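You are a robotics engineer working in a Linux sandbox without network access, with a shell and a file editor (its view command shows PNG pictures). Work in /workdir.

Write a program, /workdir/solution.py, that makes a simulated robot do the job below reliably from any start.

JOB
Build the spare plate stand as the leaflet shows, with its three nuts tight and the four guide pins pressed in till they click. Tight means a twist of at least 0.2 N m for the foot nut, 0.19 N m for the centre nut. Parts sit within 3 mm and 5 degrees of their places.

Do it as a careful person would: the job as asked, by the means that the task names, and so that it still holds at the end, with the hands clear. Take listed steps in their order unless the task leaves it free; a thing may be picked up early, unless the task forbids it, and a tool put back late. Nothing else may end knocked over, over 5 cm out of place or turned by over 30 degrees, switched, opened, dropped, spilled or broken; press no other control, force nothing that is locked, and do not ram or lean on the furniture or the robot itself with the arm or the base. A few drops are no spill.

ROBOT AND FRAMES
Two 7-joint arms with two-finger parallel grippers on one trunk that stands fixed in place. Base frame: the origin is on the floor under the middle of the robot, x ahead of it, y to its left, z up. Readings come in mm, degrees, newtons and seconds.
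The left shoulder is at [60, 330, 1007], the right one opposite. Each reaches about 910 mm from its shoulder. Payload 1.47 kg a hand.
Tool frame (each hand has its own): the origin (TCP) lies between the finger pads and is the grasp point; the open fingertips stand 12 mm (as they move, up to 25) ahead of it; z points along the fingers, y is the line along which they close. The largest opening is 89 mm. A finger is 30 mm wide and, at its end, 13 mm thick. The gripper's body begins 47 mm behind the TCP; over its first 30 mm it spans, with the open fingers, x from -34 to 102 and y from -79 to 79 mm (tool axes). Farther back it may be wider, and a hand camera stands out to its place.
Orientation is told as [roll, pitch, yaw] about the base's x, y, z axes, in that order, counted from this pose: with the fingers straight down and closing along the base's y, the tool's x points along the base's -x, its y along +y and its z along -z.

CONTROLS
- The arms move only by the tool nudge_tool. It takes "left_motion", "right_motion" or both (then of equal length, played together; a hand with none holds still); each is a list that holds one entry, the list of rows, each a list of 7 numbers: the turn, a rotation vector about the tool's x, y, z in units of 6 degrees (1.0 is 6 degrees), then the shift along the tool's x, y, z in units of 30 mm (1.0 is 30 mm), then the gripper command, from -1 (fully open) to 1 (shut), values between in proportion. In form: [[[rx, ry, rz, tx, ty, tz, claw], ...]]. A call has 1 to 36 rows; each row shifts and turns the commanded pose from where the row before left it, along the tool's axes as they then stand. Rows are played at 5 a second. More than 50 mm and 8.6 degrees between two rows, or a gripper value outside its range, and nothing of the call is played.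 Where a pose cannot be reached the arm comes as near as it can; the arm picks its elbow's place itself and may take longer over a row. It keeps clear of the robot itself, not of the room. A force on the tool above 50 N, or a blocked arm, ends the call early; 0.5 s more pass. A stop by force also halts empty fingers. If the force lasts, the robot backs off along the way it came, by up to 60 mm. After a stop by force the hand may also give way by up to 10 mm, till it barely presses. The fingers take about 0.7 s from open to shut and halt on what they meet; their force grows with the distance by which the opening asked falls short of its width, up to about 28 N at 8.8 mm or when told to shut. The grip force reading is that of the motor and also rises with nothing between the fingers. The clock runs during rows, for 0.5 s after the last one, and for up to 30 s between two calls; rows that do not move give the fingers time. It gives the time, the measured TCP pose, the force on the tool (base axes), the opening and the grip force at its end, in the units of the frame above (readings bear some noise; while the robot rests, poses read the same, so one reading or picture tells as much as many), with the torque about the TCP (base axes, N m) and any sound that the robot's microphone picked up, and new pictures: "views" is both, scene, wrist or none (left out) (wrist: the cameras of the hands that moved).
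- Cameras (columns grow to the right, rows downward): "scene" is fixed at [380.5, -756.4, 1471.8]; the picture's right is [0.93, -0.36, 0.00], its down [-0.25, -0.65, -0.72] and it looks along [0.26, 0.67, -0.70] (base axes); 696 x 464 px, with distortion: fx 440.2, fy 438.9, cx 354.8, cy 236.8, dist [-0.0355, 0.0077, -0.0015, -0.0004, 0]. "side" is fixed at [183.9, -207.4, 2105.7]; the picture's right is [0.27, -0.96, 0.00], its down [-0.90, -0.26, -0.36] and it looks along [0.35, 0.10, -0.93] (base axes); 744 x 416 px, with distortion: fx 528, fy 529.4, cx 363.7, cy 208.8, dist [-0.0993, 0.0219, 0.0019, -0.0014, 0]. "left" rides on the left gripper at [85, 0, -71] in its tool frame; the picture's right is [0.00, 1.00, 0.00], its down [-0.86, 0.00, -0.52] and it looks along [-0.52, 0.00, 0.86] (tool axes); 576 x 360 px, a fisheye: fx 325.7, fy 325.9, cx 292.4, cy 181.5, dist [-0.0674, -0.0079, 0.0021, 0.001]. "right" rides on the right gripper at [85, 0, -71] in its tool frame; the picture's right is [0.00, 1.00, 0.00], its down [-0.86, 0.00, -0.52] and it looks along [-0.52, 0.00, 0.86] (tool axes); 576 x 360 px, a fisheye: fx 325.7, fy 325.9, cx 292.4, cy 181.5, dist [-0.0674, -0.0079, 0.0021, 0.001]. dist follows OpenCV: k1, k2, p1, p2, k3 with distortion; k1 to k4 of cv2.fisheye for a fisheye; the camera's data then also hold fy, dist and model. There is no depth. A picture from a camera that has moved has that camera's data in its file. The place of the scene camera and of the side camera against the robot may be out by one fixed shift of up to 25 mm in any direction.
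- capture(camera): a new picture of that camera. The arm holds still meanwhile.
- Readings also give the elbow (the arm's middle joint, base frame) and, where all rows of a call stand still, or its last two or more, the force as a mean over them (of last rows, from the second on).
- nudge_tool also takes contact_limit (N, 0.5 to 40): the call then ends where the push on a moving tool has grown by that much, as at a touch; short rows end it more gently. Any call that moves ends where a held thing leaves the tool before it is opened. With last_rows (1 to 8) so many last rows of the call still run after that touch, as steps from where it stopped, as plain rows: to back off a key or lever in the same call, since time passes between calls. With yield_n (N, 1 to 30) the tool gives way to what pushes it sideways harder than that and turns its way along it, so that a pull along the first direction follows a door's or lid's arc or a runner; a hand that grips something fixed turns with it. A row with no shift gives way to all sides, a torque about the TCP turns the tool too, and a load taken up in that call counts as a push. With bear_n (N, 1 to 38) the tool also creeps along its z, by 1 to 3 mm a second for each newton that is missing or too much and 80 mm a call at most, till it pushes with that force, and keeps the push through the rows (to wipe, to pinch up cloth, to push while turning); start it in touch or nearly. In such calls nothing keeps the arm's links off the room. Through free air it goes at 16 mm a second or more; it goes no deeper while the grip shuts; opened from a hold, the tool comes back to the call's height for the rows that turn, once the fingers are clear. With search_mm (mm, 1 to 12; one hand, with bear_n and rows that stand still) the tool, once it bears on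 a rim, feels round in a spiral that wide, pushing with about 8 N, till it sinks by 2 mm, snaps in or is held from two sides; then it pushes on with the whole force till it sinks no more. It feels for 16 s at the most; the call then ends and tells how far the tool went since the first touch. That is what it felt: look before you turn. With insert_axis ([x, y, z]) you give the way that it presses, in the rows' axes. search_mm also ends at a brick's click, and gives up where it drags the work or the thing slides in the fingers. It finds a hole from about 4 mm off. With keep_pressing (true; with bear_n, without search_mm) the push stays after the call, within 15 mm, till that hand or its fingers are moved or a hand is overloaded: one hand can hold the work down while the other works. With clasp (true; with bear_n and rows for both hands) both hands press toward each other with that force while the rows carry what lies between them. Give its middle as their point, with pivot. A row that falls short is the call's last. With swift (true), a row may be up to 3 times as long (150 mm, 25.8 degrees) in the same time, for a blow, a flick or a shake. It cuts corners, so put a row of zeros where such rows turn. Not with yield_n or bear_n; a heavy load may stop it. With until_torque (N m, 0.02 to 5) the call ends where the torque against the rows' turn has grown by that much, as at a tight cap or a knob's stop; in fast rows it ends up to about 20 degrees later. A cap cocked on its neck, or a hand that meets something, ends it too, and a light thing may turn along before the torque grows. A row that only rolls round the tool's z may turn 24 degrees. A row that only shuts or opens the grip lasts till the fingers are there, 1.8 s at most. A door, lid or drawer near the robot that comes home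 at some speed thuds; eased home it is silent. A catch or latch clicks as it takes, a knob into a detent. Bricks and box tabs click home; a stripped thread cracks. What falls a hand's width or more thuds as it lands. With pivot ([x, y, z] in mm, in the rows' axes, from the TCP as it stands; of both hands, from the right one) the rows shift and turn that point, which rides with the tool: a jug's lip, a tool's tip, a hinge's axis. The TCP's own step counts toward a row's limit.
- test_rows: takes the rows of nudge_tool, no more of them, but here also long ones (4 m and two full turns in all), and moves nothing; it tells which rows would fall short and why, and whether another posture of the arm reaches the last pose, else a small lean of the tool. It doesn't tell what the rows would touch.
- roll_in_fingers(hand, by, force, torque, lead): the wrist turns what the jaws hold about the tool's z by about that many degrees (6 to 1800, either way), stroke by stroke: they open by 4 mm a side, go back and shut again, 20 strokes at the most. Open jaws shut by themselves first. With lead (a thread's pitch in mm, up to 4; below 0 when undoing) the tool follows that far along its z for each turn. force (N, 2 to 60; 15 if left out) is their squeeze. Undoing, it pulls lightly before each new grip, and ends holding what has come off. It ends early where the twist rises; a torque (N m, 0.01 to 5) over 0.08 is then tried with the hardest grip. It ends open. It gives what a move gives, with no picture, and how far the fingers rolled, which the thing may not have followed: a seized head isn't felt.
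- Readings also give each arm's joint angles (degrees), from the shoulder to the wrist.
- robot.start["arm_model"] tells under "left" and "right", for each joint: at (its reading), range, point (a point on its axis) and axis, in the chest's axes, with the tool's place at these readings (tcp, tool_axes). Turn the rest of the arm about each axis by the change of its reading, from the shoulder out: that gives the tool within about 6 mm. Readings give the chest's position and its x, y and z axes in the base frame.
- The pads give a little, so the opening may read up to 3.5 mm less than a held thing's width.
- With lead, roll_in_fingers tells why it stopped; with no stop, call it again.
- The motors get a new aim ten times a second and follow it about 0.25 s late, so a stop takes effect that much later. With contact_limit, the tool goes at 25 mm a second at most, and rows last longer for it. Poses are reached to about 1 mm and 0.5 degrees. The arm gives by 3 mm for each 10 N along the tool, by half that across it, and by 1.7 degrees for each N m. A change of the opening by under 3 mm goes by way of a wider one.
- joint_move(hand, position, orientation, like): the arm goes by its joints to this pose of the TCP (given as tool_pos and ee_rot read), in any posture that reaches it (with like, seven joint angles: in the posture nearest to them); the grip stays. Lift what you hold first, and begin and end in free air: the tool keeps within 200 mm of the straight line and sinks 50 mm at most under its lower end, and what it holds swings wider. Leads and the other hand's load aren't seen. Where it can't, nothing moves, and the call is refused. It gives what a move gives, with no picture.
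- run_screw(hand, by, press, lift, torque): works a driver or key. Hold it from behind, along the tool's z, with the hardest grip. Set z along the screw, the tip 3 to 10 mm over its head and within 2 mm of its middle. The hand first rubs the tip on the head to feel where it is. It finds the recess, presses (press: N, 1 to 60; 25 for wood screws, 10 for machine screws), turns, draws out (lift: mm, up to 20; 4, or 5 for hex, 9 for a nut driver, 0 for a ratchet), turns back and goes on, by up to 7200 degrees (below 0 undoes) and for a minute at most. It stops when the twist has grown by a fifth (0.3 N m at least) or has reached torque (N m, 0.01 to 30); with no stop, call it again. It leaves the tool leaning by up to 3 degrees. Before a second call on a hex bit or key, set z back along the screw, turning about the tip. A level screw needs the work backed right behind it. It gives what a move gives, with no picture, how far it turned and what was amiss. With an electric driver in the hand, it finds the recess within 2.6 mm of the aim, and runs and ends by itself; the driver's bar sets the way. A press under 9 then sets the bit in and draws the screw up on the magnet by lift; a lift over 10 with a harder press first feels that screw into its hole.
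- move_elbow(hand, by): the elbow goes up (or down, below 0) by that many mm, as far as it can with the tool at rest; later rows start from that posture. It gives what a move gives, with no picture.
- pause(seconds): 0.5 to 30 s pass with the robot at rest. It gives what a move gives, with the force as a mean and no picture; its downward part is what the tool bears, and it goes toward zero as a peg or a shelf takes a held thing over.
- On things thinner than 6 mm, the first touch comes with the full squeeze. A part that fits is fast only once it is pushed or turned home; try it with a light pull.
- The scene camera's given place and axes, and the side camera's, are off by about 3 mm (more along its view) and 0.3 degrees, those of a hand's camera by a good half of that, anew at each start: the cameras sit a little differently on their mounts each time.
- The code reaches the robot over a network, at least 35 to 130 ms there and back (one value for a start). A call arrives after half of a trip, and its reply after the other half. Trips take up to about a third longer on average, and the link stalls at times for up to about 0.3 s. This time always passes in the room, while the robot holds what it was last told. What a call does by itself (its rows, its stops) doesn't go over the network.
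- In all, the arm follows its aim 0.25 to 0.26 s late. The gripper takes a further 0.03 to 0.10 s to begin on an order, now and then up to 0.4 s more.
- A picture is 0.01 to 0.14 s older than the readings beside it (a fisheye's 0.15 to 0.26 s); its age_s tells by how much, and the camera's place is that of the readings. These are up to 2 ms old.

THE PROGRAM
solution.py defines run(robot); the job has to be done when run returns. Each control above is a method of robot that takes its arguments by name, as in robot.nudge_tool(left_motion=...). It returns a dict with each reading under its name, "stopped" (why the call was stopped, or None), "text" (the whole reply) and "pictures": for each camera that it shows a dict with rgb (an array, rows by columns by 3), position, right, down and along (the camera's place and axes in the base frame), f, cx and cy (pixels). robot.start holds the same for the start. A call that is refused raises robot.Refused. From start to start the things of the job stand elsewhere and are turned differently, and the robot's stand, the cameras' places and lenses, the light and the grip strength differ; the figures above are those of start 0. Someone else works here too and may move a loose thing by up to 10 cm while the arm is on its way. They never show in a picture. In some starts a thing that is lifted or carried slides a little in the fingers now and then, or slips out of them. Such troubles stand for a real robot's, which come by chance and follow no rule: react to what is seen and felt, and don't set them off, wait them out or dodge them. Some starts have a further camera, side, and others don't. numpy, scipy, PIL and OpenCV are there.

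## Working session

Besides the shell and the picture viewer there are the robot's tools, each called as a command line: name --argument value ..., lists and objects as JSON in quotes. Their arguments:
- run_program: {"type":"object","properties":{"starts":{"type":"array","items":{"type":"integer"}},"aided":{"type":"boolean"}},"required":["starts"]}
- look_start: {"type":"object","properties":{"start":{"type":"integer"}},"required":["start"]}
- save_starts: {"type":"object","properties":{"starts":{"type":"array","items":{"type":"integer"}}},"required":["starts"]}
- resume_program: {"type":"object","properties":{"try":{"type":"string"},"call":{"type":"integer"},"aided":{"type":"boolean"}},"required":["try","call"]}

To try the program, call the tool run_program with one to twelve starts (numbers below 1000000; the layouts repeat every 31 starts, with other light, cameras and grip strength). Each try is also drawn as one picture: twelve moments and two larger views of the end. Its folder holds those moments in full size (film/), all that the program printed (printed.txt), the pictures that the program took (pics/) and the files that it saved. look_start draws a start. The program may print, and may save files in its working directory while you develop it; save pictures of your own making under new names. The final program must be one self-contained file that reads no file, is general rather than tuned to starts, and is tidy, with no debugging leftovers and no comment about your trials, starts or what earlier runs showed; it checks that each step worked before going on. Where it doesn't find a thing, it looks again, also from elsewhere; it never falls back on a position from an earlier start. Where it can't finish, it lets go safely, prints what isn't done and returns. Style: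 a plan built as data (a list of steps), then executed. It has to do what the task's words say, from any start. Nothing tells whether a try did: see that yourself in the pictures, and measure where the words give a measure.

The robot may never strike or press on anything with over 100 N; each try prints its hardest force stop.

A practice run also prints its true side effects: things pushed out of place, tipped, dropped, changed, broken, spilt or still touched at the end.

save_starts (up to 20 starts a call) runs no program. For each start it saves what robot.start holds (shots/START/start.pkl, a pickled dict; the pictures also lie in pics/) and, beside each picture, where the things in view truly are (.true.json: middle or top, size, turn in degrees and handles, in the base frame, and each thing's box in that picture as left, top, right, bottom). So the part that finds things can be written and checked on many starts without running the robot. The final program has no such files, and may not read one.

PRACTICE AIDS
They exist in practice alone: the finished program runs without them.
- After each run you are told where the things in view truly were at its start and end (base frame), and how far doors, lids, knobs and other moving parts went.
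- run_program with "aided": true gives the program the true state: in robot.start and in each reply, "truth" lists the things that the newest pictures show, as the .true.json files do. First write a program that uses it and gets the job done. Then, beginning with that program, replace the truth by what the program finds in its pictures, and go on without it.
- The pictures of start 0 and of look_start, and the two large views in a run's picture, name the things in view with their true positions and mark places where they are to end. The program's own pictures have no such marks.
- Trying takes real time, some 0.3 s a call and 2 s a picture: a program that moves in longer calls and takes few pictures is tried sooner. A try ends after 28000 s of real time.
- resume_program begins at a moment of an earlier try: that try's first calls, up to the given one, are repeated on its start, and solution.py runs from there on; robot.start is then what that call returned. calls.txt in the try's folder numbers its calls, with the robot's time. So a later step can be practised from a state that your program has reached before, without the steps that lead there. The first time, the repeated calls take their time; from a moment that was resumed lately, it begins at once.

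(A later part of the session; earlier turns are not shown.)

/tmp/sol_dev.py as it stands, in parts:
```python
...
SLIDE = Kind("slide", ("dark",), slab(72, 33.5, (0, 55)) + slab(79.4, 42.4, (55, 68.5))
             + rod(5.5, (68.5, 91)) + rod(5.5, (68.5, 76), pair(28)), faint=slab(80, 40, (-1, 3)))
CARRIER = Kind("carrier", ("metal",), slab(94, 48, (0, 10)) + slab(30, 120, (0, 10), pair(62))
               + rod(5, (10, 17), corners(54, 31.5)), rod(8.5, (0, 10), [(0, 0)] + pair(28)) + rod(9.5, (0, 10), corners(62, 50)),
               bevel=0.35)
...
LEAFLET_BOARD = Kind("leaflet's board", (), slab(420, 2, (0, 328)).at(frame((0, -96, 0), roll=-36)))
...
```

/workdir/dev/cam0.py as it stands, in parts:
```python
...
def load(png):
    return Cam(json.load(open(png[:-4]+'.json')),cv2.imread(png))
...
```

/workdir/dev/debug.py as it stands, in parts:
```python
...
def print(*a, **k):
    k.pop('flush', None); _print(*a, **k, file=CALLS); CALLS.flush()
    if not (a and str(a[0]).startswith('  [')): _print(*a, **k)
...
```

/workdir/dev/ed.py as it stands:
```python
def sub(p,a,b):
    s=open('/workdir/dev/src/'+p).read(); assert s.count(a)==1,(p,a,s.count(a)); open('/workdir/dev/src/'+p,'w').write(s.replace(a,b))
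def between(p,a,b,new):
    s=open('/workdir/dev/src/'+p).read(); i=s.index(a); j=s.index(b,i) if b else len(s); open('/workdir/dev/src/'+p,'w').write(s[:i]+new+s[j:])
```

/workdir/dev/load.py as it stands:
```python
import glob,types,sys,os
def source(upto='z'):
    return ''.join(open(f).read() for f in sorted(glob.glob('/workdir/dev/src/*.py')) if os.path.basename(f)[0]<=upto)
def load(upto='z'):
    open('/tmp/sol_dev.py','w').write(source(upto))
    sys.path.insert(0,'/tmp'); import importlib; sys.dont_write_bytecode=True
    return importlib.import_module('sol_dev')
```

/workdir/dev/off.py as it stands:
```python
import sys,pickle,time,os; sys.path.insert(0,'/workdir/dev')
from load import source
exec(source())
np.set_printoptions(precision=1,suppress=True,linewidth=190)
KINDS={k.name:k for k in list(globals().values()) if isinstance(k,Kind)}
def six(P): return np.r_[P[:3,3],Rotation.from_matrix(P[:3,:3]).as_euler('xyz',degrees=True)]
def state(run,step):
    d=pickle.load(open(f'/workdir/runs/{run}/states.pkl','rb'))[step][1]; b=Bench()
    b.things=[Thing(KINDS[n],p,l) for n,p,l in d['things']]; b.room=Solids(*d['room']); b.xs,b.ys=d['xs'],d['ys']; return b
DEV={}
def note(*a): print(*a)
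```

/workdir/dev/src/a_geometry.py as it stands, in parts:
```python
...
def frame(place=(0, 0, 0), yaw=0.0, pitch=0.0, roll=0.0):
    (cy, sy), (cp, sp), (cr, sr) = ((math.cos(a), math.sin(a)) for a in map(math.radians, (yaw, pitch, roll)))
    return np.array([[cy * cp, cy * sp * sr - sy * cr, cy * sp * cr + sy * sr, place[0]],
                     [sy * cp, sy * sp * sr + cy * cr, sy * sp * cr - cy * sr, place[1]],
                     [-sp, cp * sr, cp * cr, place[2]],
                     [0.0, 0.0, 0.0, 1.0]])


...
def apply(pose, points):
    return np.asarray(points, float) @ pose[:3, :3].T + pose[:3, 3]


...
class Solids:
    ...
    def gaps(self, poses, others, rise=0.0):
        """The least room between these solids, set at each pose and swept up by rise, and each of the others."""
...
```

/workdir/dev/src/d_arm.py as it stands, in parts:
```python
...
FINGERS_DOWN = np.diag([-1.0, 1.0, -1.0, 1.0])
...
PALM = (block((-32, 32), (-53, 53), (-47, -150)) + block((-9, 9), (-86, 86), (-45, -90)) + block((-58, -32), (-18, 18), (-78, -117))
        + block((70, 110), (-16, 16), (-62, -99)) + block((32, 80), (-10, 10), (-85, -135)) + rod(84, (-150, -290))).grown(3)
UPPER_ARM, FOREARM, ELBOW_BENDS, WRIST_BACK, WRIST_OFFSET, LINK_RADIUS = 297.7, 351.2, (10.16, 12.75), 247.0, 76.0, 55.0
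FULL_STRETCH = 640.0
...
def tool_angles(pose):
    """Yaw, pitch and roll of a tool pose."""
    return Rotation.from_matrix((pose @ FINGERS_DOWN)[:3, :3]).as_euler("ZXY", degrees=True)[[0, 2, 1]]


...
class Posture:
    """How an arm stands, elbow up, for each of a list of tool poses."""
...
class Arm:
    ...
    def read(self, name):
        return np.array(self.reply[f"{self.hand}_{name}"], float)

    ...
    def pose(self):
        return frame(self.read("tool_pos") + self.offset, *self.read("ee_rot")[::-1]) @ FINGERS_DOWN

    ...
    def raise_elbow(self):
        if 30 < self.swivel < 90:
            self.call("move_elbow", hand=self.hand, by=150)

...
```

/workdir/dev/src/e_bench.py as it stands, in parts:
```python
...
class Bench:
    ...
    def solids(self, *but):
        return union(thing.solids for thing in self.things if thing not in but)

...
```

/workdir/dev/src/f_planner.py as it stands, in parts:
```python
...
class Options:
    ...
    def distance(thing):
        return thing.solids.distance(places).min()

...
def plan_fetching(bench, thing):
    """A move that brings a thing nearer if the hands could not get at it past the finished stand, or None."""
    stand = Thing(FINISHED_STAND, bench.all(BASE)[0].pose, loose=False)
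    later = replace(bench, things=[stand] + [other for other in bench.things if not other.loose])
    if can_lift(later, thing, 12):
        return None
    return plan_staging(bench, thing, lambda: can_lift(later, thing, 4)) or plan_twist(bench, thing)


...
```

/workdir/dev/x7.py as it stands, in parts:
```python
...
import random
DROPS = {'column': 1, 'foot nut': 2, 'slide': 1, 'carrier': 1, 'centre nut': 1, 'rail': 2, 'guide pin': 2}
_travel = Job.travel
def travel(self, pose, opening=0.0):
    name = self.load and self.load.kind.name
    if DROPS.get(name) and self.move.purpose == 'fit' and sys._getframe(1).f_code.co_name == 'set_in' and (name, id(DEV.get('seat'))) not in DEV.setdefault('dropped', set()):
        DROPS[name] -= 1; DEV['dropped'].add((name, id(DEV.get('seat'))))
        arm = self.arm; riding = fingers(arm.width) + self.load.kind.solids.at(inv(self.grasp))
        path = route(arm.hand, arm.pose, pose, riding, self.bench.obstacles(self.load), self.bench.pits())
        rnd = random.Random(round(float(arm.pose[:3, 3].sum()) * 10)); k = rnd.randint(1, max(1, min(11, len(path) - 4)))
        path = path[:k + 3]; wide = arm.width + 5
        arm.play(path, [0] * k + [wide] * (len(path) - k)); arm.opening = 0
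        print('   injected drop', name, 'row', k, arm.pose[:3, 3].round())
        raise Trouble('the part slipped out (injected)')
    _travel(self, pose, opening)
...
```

```bash
cd /workdir; cat > dev/t3.py <<'E'
exec(open('/workdir/dev/off.py').read())
for run,step,hand,p,r in (('033_start100',9,'left',(770.2,-2.5,778.5),(-0.4,25.3,135.3)),('031_start78',9,'right',(827.2,-44.9,777.4),(0,32.2,-134.6)),('026_start12',9,'left',(739.8,-3.4,777.5),(-0.2,18.9,150.3)),('033_start95',2,'left',(821.1,417.5,827.0),(5,83.5,-114.7))):
    b=state(run,step); P=frame(p,*r[::-1])@FINGERS_DOWN; po=Posture(hand,P)
    print(run,'joints',po.joints[0],'wrist',po.links[0,0])
    fa=(po.links[0,0]-po.links[0,1])/60
    for t in b.things:
        if t.kind.height>50 and t.kind is not LEAFLET_BOARD:
            pts=po.links[0,0]-np.arange(-40,240,20)[:,None]*fa
            d=t.solids.distance(pts)
            if d.min()<130: print('  ',t.kind.name,t.place,'palm',PALM.gaps(P[None],t.solids).min().round(1),'forearm axis dist',d.round(0))
E
python dev/t3.py; grep -n "leant" -B8 runs/033_start100/trace.txt | head -12 | cut -c1-200; grep -n "STEP" runs/033_start100/trace.txt | head -14 | tail -5
```

```text
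033_start100 joints [ 23.6  63.2   0.   59.2  15.   34.6 -31.7] wrist [624.4  83.2 973.9]
   column [579.6 -25.3 753. ] palm 46.2 forearm axis dist [100. 104. 112. 122. 134. 147. 160. 173. 187. 202. 218. 235. 252. 269.]
   slide [579.5 -25.7 834. ] palm 38.6 forearm axis dist [ 93.  95. 102. 112. 124. 137. 149. 162. 177. 192. 208. 225. 242. 259.]
031_start78 joints [ 17.9  72.6   0.   44.5  24.6  36.2 -44. ] wrist [ 664.7 -134.5  957.3]
   column [ 579.9 -124.7  753. ] palm 65.1 forearm axis dist [110. 100.  93.  90.  91.  96. 105. 114. 123. 133. 145. 158. 173. 189.]
   slide [ 579.6 -124.6  834. ] palm 59.7 forearm axis dist [104.  93.  84.  79.  73.  72.  76.  85.  97. 111. 127. 144. 161. 177.]
026_start12 joints [25.9 58.8  0.  65.1  1.7 37.2 -4.9] wrist [604.4  65.3 986.6]
   column [578.2 -24.9 753. ] palm 43.5 forearm axis dist [ 90.  99. 110. 123. 136. 150. 163. 178. 194. 211. 228. 245. 263. 281.]
   slide [578.3 -24.8 834. ] palm 31.4 forearm axis dist [ 80.  87.  98. 111. 124. 138. 152. 167. 183. 200. 217. 235. 253. 271.]
033_start95 joints [  8.9  67.4   0.   63.7 -99.   70.1 132. ] wrist [652.7 237.6 904.8]
   slide [611.4 321.8 740. ] palm 36.0 forearm axis dist [112. 112. 114. 120. 127. 136. 147. 159. 173. 189. 205. 221. 238. 256.]
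501-  [441 992] discover examine 3 ['wooden rest'] -> wooden rest [ 566. -251.  740.    0.    0.   80.] cpu 1.31
502-  [441 992] plan fit left centre nut [772.6   -5.84 740.     0.     0.     0.  ] lean 25.0 cost 2.23 goal [579.3 -25.9 912. ] cpu 0.2
503-442 998.8 nudge r19  [278.4, -620.5, 1118.8] [-0.4, -0.1, 127.2] F[0.7, -0.5, 0.9] T[-0.02, 0.0, -0.08] w88.7 0.1 J[-23, -24, -23]  
504-443 1005.8 nudge l31  [768.9, -2.1, 830.0] [0.3, 24.8, 135.0] F[-0.4, 0.1, 0.3] T[0.02, -0.01, 0.01] w37.8 0.1 J[14, 60, 17]  
505-444 1007.0 pause l {'seconds': 0.5} [769.1, -2.2, 830.4] [0.3, 24.8, 135.0] F[-0.4, -0.8, 0.7] T[-0.01, 0.01, 0.01] w37.8 0.1 J[14, 60, 17]  
506-  [445 1007] fit still_there fit centre nut [772.58  -5.93 740.     0.     0.     0.  ] change [-0.02 -0.08  0.    0.    0.    0.  ] sup 0.71
507-  [445 1007] fit still_there fit centre nut [772.59  -5.92 740.     0.     0.     0.  ] change [-0.01 -0.08  0.    0.    0.    0.  ] sup 0.7
508-446 1009.3 nudge l2 {'contact_limit': 8} [770.7, -3.2, 800.8] [0.3, 24.8, 135.0] F[0.7, 0.2, -0.3] T[0.01, 0.0, 0.02] w37.8 0.1 J[14, 63, 17]  
509:447 1010.9 nudge l2 {'contact_limit': 8} [770.2, -2.5, 778.5] [-0.4, 25.3, 135.3] F[0.2, 0.0, -0.7] T[-0.03, 0.02, 0.01] w37.8 0.1 J[14, 64, 16]  ['the left wrist leant on something, up to 5 N']
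510:448 1012.0 pause l {'seconds': 0.5} [770.0, -2.3, 778.3] [-0.4, 25.3, 135.3] F[0.6, -0.3, 0.7] T[0.0, -0.02, -0.01] w37.8 0.0 J[14, 64, 16]  ['the left wrist leant on something, up to 5 N']
511-  [449 1012] fit still_there fit centre nut [772.58  -5.87 740.     0.     0.     0.  ] change [0.   0.06 0.   0.   0.   0.  ] sup 0.92
512:450 1013.2 nudge l1  [772.3, -3.2, 777.1] [-0.6, 25.2, 134.8] F[0.7, -0.5, 0.4] T[0.04, 0.03, 0.03] w37.8 0.1 J[15, 65, 16]  ['the left wrist leant on something, up to 16 N']
439:  [384 902] STEP 9 bring far parts nearer
458:  [404 933] STEP 10 lay the carrier on the slide
494:  [432 979] STEP 11 put on the centre nut
536:  [469 1033] STEP 12 tighten the centre nut
612:  [540 1318] STEP 13 lay rail 1
```

```bash
cd /workdir; cat > dev/t3.py <<'E'
exec(open('/workdir/dev/off.py').read())
import pickle
for run,step,hand,p,r,J in (('033_start100',11,'left',(770.2,-2.5,778.5),(-0.4,25.3,135.3),(14,64,16)),('031_start78',11,'right',(827.2,-44.9,777.4),(0,32.2,-134.6),(8,75,24)),('026_start12',11,'left',(739.8,-3.4,777.5),(-0.2,18.9,150.3),(17,60,15))):
    b=state(run,step); P=frame(p,*r[::-1])@FINGERS_DOWN; po=Posture(hand,P)
    print(run,'joints',po.joints[0],'wrist',po.links[0,0], 'hub',apply(P,(0,0,-247)))
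    fa=(po.links[0,0]-po.links[0,1])/60
    for t in b.things:
        if t.kind in (CARRIER,SLIDE):
            pts=po.links[0,0]-np.arange(-40,240,20)[:,None]*fa
            d=t.solids.distance(pts)
            if d.min()<130: print('  ',t.kind.name,t.place,'palm',PALM.gaps(P[None],t.solids).min().round(1),'forearm axis dist',d.round(0))
s=pickle.load(open(sorted(__import__('glob').glob('/workdir/shots/*/start.pkl'))[0],'rb'))
print(s['arm_model']['left'])
E
python dev/t3.py;  grep -n "STEP 9" -A20 runs/033_start100/trace.txt | cut -c1-200 | grep -v pause
```

```text
033_start100 joints [ 23.6  63.2   0.   59.2  15.   34.6 -31.7] wrist [624.4  83.2 973.9] hub [ 694.    70.5 1001.8]
   slide [579.3 -25.9 834. ] palm 38.8 forearm axis dist [ 93.  96. 102. 112. 124. 137. 150. 163. 177. 192. 208. 225. 242. 259.]
   carrier [579.9 -25.8 902. ] palm 21.7 forearm axis dist [ 47.  57.  70.  82.  95. 108. 120. 133. 146. 159. 172. 187. 203. 219.]
031_start78 joints [ 17.9  72.6   0.   44.5  24.6  36.2 -44. ] wrist [ 664.7 -134.5  957.3] hub [ 734.8 -138.6  986.4]
   slide [ 579.4 -124.   834. ] palm 59.9 forearm axis dist [105.  93.  84.  79.  73.  72.  77.  85.  97. 111. 127. 144. 161. 177.]
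   carrier [ 579.2 -124.4  902. ] palm 31.1 forearm axis dist [ 80.  70.  64.  64.  67.  70.  78.  90.  94. 102. 112. 125. 138. 151.]
026_start12 joints [25.9 58.8  0.  65.1  1.7 37.2 -4.9] wrist [604.4  65.3 986.6] hub [ 669.9   35.5 1011.2]
   slide [578.2 -25.7 834. ] palm 30.3 forearm axis dist [ 80.  88.  99. 111. 124. 138. 152. 167. 183. 200. 217. 235. 253. 271.]
   carrier [577.8 -24.9 902. ] palm 13.9 forearm axis dist [ 52.  63.  76.  88. 101. 114. 127. 139. 153. 167. 182. 198. 214. 232.]
{'at': [36.81, -22.89, -15.21, 119.74, -5.91, 82.47, -156.45], 'range': [[-175.0, 175.0], [-116.0, 118.0], [-175.0, 175.0], [-3.0, 181.0], [-175.0, 175.0], [-95.0, 178.0], [-175.0, 175.0]], 'point': [[60.0, 330.0, 0.0], [60.0, 330.0, 0.0], [-31.3, 398.3, 269.9], [14.4, 381.4, 289.6], [338.1, 249.1, 321.1], [338.1, 249.1, 321.1], [407.8, 218.8, 224.2]], 'axis': [[0.0, 0.0, -1.0], [0.5992, 0.8006, 0.0], [0.3115, -0.2331, -0.9212], [0.3846, 0.9174, -0.1021], [-0.909, 0.3957, 0.1311], [0.3991, 0.9169, 0.0], [0.0, 0.0, 1.0]], 'slides': [False, False, False, False, False, False, False], 'tcp': [407.8, 218.8, 74.4], 'tool_axes': [[-1.0, -0.0005, 0.0], [-0.0005, 1.0, 0.0], [0.0, 0.0, -1.0]]}
439:  [384 902] STEP 9 bring far parts nearer
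440-385 907.0 nudge l12  [842.9, 69.6, 830.0] [0.0, 39.0, 141.4] F[0.1, -0.4, 0.0] T[-0.04, 0.01, 0.0] w79.6 0.1 J[9, 64, 14]  
442-  [387 908] fit still_there fit rail [846.1   67.36 740.     0.     0.    96.55] change [ 0.1   0.11  0.    0.    0.   -0.06] sup 1.0
443-388 911.2 nudge l3 {'contact_limit': 8} [843.8, 69.1, 797.8] [0.1, 38.9, 141.9] F[-0.7, 0.2, 0.0] T[0.02, 0.0, 0.01] w79.6 0.2 J[10, 68, 14]  
444-389 912.8 nudge l2 {'contact_limit': 8} [843.4, 69.8, 774.4] [-0.5, 38.9, 141.0] F[0.0, -0.2, 0.5] T[-0.01, -0.03, 0.02] w79.6 0.0 J[9, 71, 14]  
446-  [391 914] fit still_there fit rail [846.1   67.2  740.     0.     0.    96.35] change [-0.   -0.16  0.    0.    0.   -0.19] sup 0.95
447-392 915.1 nudge l1  [843.1, 70.1, 769.6] [0.1, 39.5, 141.4] F[0.8, 0.0, -0.1] T[-0.01, 0.01, -0.02] w79.6 0.1 J[9, 72, 16]  
448-393 916.5 nudge l1  [844.0, 70.1, 773.3] [-0.3, 39.6, 141.2] F[-1.8, 0.4, 4.9] T[0.0, -0.05, 0.04] w18.1 27.7 J[9, 71, 15]  
449-394 918.3 nudge l1  [843.7, 70.3, 772.9] [-0.4, 39.6, 141.1] F[0.1, 0.5, 0.6] T[-0.02, 0.02, -0.05] w79.6 0.0 J[9, 71, 15]  
450-395 919.4 nudge l2  [843.3, 70.0, 799.3] [0.3, 39.1, 141.7] F[-0.2, 0.2, 0.1] T[-0.02, -0.02, -0.02] w79.6 0.0 J[9, 68, 15]  
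451-396 923.4 nudge l16  [748.2, 120.6, 926.9] [0.2, 12.0, -138.6] F[0.0, 1.0, -0.4] T[0.05, 0.0, 0.01] w88.8 0.1 J[29, 55, -21]  
453-399 927.5 nudge l10  [811.4, 78.8, 925.1] [-0.1, 31.2, 161.5] F[0.2, -0.1, -0.1] T[-0.02, 0.03, 0.01] w88.8 0.1 J[21, 49, -4]  
455-402 931.6 nudge l10  [735.6, 84.4, 927.0] [0.1, 12.1, 101.5] F[0.7, -0.3, 0.3] T[0.02, -0.02, 0.01] w88.8 0.1 J[11, 54, 14]  
457-  [404 933] discover examine 3 ['rail'] -> rail [851.  65. 740.   0.   0. 142.] cpu 0.69
458-  [404 933] STEP 10 lay the carrier on the slide
459-  [404 933] plan fit right carrier [ 566.44 -250.92  751.45   -0.09    0.07   79.7 ] lean 0.0 cost 0.67 goal [579.47 -25.65 902.  ] cpu 0.07
```

```bash
cd /workdir; cat > dev/t4.py <<'E'
exec(open('/workdir/dev/off.py').read())
import glob,re
rows=[]
for f in sorted(glob.glob('/workdir/runs/03[0-3]*/trace.txt')):
    for l in open(f):
        m=re.match(r"\d+ [\d.]+ pause (\w) \{.*?\} \[(.*?)\] \[(.*?)\].* J\[(.*?)\]",l)
        if m:
            p,r,J=(np.array(eval(m.group(i))) for i in (2,3,4))
            if p[2]<900:
                h='left' if m.group(1)=='l' else 'right'; P=frame(p,*r[::-1])@FINGERS_DOWN; j=Posture(h,P).joints[0]
                rows.append((j[4],J[2],tool_angles(P)[1],j[5]))
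R=np.array(rows); print(len(R))
for a in range(0,110,10):
    s=R[(abs(R[:,0])>=a)&(abs(R[:,0])<a+10)]
    if len(s): print(a,len(s),'swivel pct',np.percentile(s[:,1]*np.sign(s[:,0]),(0,5,50,95,100)),'lean',np.percentile(abs(s[:,2]),(5,50,95)),'bend',np.percentile(s[:,3],(5,50,95)))
E
python dev/t4.py; cat dev/p1.py
```

```text
2364
0 1207 swivel pct [-105.   -20.7    0.    23.    79. ] lean [ 0.   0.4 18.2] bend [25.7 46.7 69.5]
10 526 swivel pct [-118.  -27.    0.   26.   34.] lean [ 9.7 10.3 25.4] bend [22.  47.7 82.3]
20 333 swivel pct [-33. -23.  -2.  27.  43.] lean [17.6 18.2 28. ] bend [29.8 46.8 67.3]
30 141 swivel pct [-28. -21.   2.  29. 114.] lean [17.8 24.9 38.9] bend [24.5 44.1 56.8]
40 43 swivel pct [-27.  -23.2   1.   25.7  35. ] lean [25.  35.1 63.6] bend [ 16.7  46.9 100.7]
50 32 swivel pct [-20.  -20.   11.5  27.4  36. ] lean [25.1 45.9 65.3] bend [-16.5  44.7  95.7]
60 50 swivel pct [-112.   -25.6   23.    38.    38. ] lean [38.5 51.3 65.3] bend [20.1 40.1 81.9]
70 12 swivel pct [-18.  -18.    8.   26.4  27. ] lean [38.8 39.1 54.4] bend [24.9 33.4 39.5]
80 15 swivel pct [-13.  -11.6  14.   39.3  40. ] lean [57.9 65.1 80.3] bend [15.2 51.9 78.8]
90 1 swivel pct [23. 23. 23. 23. 23.] lean [67.3 67.3 67.3] bend [37.3 37.3 37.3]
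100 4 swivel pct [-28.  -28.  -20.   10.9  15. ] lean [63.9 64.8 65.1] bend [45.5 48.7 52.5]
UPTO='f'; exec(open('/workdir/dev/pt.py').read())
SE=[(COLUMN,(0,0,13),21),(FOOT_NUT,(78,0,19),15),(FOOT_NUT,(-78,0,19),15),(SLIDE,(0,0,94),55),(CARRIER,(0,0,162),23),(CENTRE_NUT,(0,0,172),13),(RAIL,(0,31.5,172),7),(RAIL,(0,-31.5,172),7)]+[(PIN,(x,y,164),8) for x,y in corners(62,50)]
for s in map(int,sys.argv[1:]):
    b=bench_of(s); B=b.all(BASE)[0].pose; t0=time.time(); out=''
    for k,o,e in SE:
        goal=B@frame(o); tag=f' {k.name[:3]}:'
        if k is FOOT_NUT and o[0]>0:
            def arc():
                return min((st.first-st.last if st else 0) for st in (plan_strokes(b,k,B@frame((x,0,19))) for x in (78,-78)))
            if arc()<50:
                m=plan_clearing(b,apply(B,[(78,0,19),(-78,0,19)]),lambda:arc()>=50); out+=f'({arc():.0f} '+(f'{m.thing.kind.name} {m.cost:.0f} {m.goal[:2,3]-B[:2,3]}' if m else 'NONE')+')'
                if m: m.thing.pose=m.goal
        for it in range(5 if k is CARRIER else 0):
            m=next(filter(None,(plan_fetching(b,t) for kk in (CENTRE_NUT,RAIL,PIN) for t in b.all(kk,True))),None)
            if not m: break
            t=m.thing; out+=f' FETCH {m.purpose} {t.kind.name}{t.place[:2]}>{m.goal[:2,3]} {m.hand[0]}{tool_angles(m.grip.pose)[1]:.0f}/{m.cost:.0f}'
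            t.pose=m.goal if m.purpose=='stage' else t.pose@frame(yaw=wrap(2*tool_angles(m.grip.pose)[0])/2)
        for it in range(4):
            m=plan_move(b,b.all(k,True),goal,e+20)
            if not m: t=b.all(k,True)[0]; out+=tag+'NONE'; break
            t=m.thing; pit=tool_angles(m.grip.pose)[1]
            if m.purpose!='fit' or abs(pit)>33 or m.cost>8: out+=f'{tag}{m.hand[0]}{pit:.0f}'+('x' if m.grip.width>75 else '')+f'/{m.cost:.0f}'
            if m.purpose=='fit': break
            out+='>'+m.purpose+' '+t.kind.name+str(m.goal[:2,3])+'>'
            t.pose=m.goal if m.purpose=='stage' else t.pose@frame(yaw=wrap(2*tool_angles(m.grip.pose)[0])/2)
        t.pose=goal; t.loose=False
        if 'nut' in k.name:
            st=plan_strokes(b,k,t.pose,t); out+='[NONE]' if not st else f"[{st.hand[0]}{tool_angles(st.grip.pose)[1]:.0f} {st.first-st.last:.0f}]"
    print(s,out,f'{time.time()-t0:.0f}s',flush=True)
```

```bash
cd /workdir; cat > /tmp/e4.py <<'E'
exec(open('dev/ed.py').read())
sub('d_arm.py','''        if 30 < self.swivel < 90:
''','''        """Lifts an elbow that has swung aside. Past a quarter turn that winds the arm up further, so it waits until the elbow is low."""
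        if self.swivel > 30 and (self.swivel < 90 or self.read("elbow")[2] < 1150):
''')
E
python /tmp/e4.py; export OMP_NUM_THREADS=1; cp -r dev/src /tmp/src55; (python dev/p1.py $(seq 0 30) > /tmp/p55.txt 2>&1 &) ; sleep 8; sed -i 's/247.0, 76.0, 55.0/247.0, 76.0, 78.0/' dev/src/d_arm.py; timeout 560 python dev/p1.py $(seq 0 30) > /tmp/p78.txt 2>&1; wc -l /tmp/p55.txt /tmp/p78.txt; diff <(sed 's/ [0-9]*s$//' /tmp/p55.txt) <(sed 's/ [0-9]*s$//' /tmp/p78.txt)
```

```text
  26 /tmp/p55.txt
  25 /tmp/p78.txt
  51 total
13c13
< 12 (0 slide 1 [165.5  -4.5])[r-25 60][l-25 50] cen:l39/8[r0 120]
---
> 12 (0 slide 1 [165.5  -4.5])[r-25 60][l-25 50] cen:l65/10[r0 120]
17c17
< 16 [r-25 70][r-25 60][r0 120]
---
> 16 [r-25 70][r-25 60] cen:l46/5[r0 120]
26d25
< 25 (0 slide 0 [145.5  -4.5])[r-25 50][l-25 60][l0 120]
```

```bash
cd /workdir; cat /tmp/p55.txt | cut -c1-220; sed -i 's/if can_lift(later, thing, 12):/if can_lift(later, thing, 8):/' dev/src/f_planner.py; export OMP_NUM_THREADS=1; timeout 300 python dev/p1.py 7 12 16 25 26 27 28 29 30
```

```text
0 (0 slide 1 [205.5 135.5])[r-25 60][l-25 50][r0 120] 23s
1 [r-25 60][l-25 50][r0 120] 13s
2 [r-25 50][l39 60][l0 120] 12s
3 [r-25 60] foo:l46/6[l-25 60][l10 120] 16s
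4 [r-25 60] foo:l46/6[l-25 60] sli:l65/8>twist slide[917. 188.]> sli:l46/5>stage slide[615.5 350.5]>[r10 120] 12s
5  col:l46/6>stage column[778. 413.]>(0 slide 1 [165.5  15.5])[r-25 50][l-25 70][l0 120] 23s
6 (0 slide 0 [125.5 -24.5])[l-25 70][l-25 60][r0 120] 25s
7 [r-25 60][l39 60] FETCH twist rail[845.  67.]>[845.  67.] l39/3[r0 120] 17s
8  col:l39/4[r-25 60][l39 70][l0 120] 11s
9 (0 slide 0 [205.5 195.5])[l-25 70][r-25 60][l0 120] 19s
10 (40 slide 0 [165.5  75.5])[r-25 60][r-25 70][l0 120] 28s
11 [l-25 60][r-25 60][l0 120] 16s
12 (0 slide 1 [165.5  -4.5])[r-25 60][l-25 50] cen:l39/8[r0 120] 24s
13 (0 slide 1 [185.5  -4.5])[r-25 50][l-25 60][l0 120] 25s
14 [r-25 60][r-25 70][l0 120] 11s
15 [r-25 60][l39 60][r0 120] 16s
16 [r-25 70][r-25 60][r0 120] 10s
17 [r-25 50][l-25 60][l0 120] 10s
18 [l-25 70][l-25 60][r0 120] 11s
19 (0 slide 0 [145.5  75.5])[r-25 60] foo:l10/0>stage slide[735.5 100.5]>[r-25 70][l0 120] 125s
20 [r-25 60][r-25 70][l0 120] 13s
21 [r-25 70][r-25 60][r0 120] 27s
22  col:l39/4[r-25 60][l39 70][r0 120] 12s
23 (40 slide 0 [205.5 135.5])[r-25 60][l-25 50][l0 120] 22s
24 [r-25 60][l-25 60] sli:l46/5>stage slide[815.5 210.5]>[r10 120] 15s
25 (0 slide 0 [145.5  -4.5])[r-25 50][l-25 60][l0 120] 21s
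26  col:r46/6(40 slide 3 [185.5 115.5])[r-25 60][l39 70][r0 120] 20s
27 [r-25 60][l39 60][l0 120] 11s
28 [r-25 50][l39 60][l0 120] 10s
29 (0 slide 1 [185.5 255.5]) foo:r39/4[r-25 60][l-25 60] FETCH twist rail[861. 112.]>[861. 112.] l46/5[r10 120] 17s
30 [l-25 70][r-25 60][l0 120] 10s
7 [r-25 60][l39 60] FETCH twist rail[845.  67.]>[845.  67.] l39/3[r0 120] 18s
12 (0 slide 1 [165.5  -4.5])[r-25 60][l-25 50] FETCH stage centre nut[837.   1.]>[526.4 151.4] l39/5[r0 120] 35s
16 [r-25 70][r-25 60] cen:l46/5[r0 120] 15s
25 (0 slide 0 [145.5  -4.5])[r-25 50][l-25 60][l0 120] 19s
26  col:r46/6(40 slide 3 [185.5 115.5])[r-25 60][l39 70][r0 120] 16s
27 [r-25 60][l39 60][l0 120] 8s
28 [r-25 50][l39 60][l0 120] 7s
29 (0 slide 1 [185.5 255.5]) foo:r39/5[r-25 60][l-25 60] FETCH twist rail[861. 112.]>[861. 112.] l46/5 FETCH stage rail[861. 112.]>[640.8 255.8] l25/5[r10 120] 18s
30 [l-25 70][r-25 60][l0 120] 8s
```

```bash
cd /workdir; python - <<'E'
s=open('dev/x7.py').read()
s=s.replace("DROPS = {'column': 1, 'foot nut': 2, 'slide': 1, 'carrier': 1, 'centre nut': 1, 'rail': 2, 'guide pin': 2}","""ATTEMPTS = 5
DROPS = {'column': 1, 'foot nut': 1, 'slide': 1, 'carrier': 1, 'centre nut': 1, 'rail': 2, 'guide pin': 2}""")
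s=s.replace("""        DROPS[name] -= 1;""","""        DROPS[name] -= 1
        if name in ('column', 'slide', 'carrier') and round(float(self.arm.pose[:3, 3].sum()) * 10) % 2: return _travel(self, pose, opening)
        pass;""")
open('dev/x7.py','w').write(s)
E
cp -r dev/src dev/src_bak10; python dev/mk.py quiet exp=dev/x7.py
```

```text
(no output)
```

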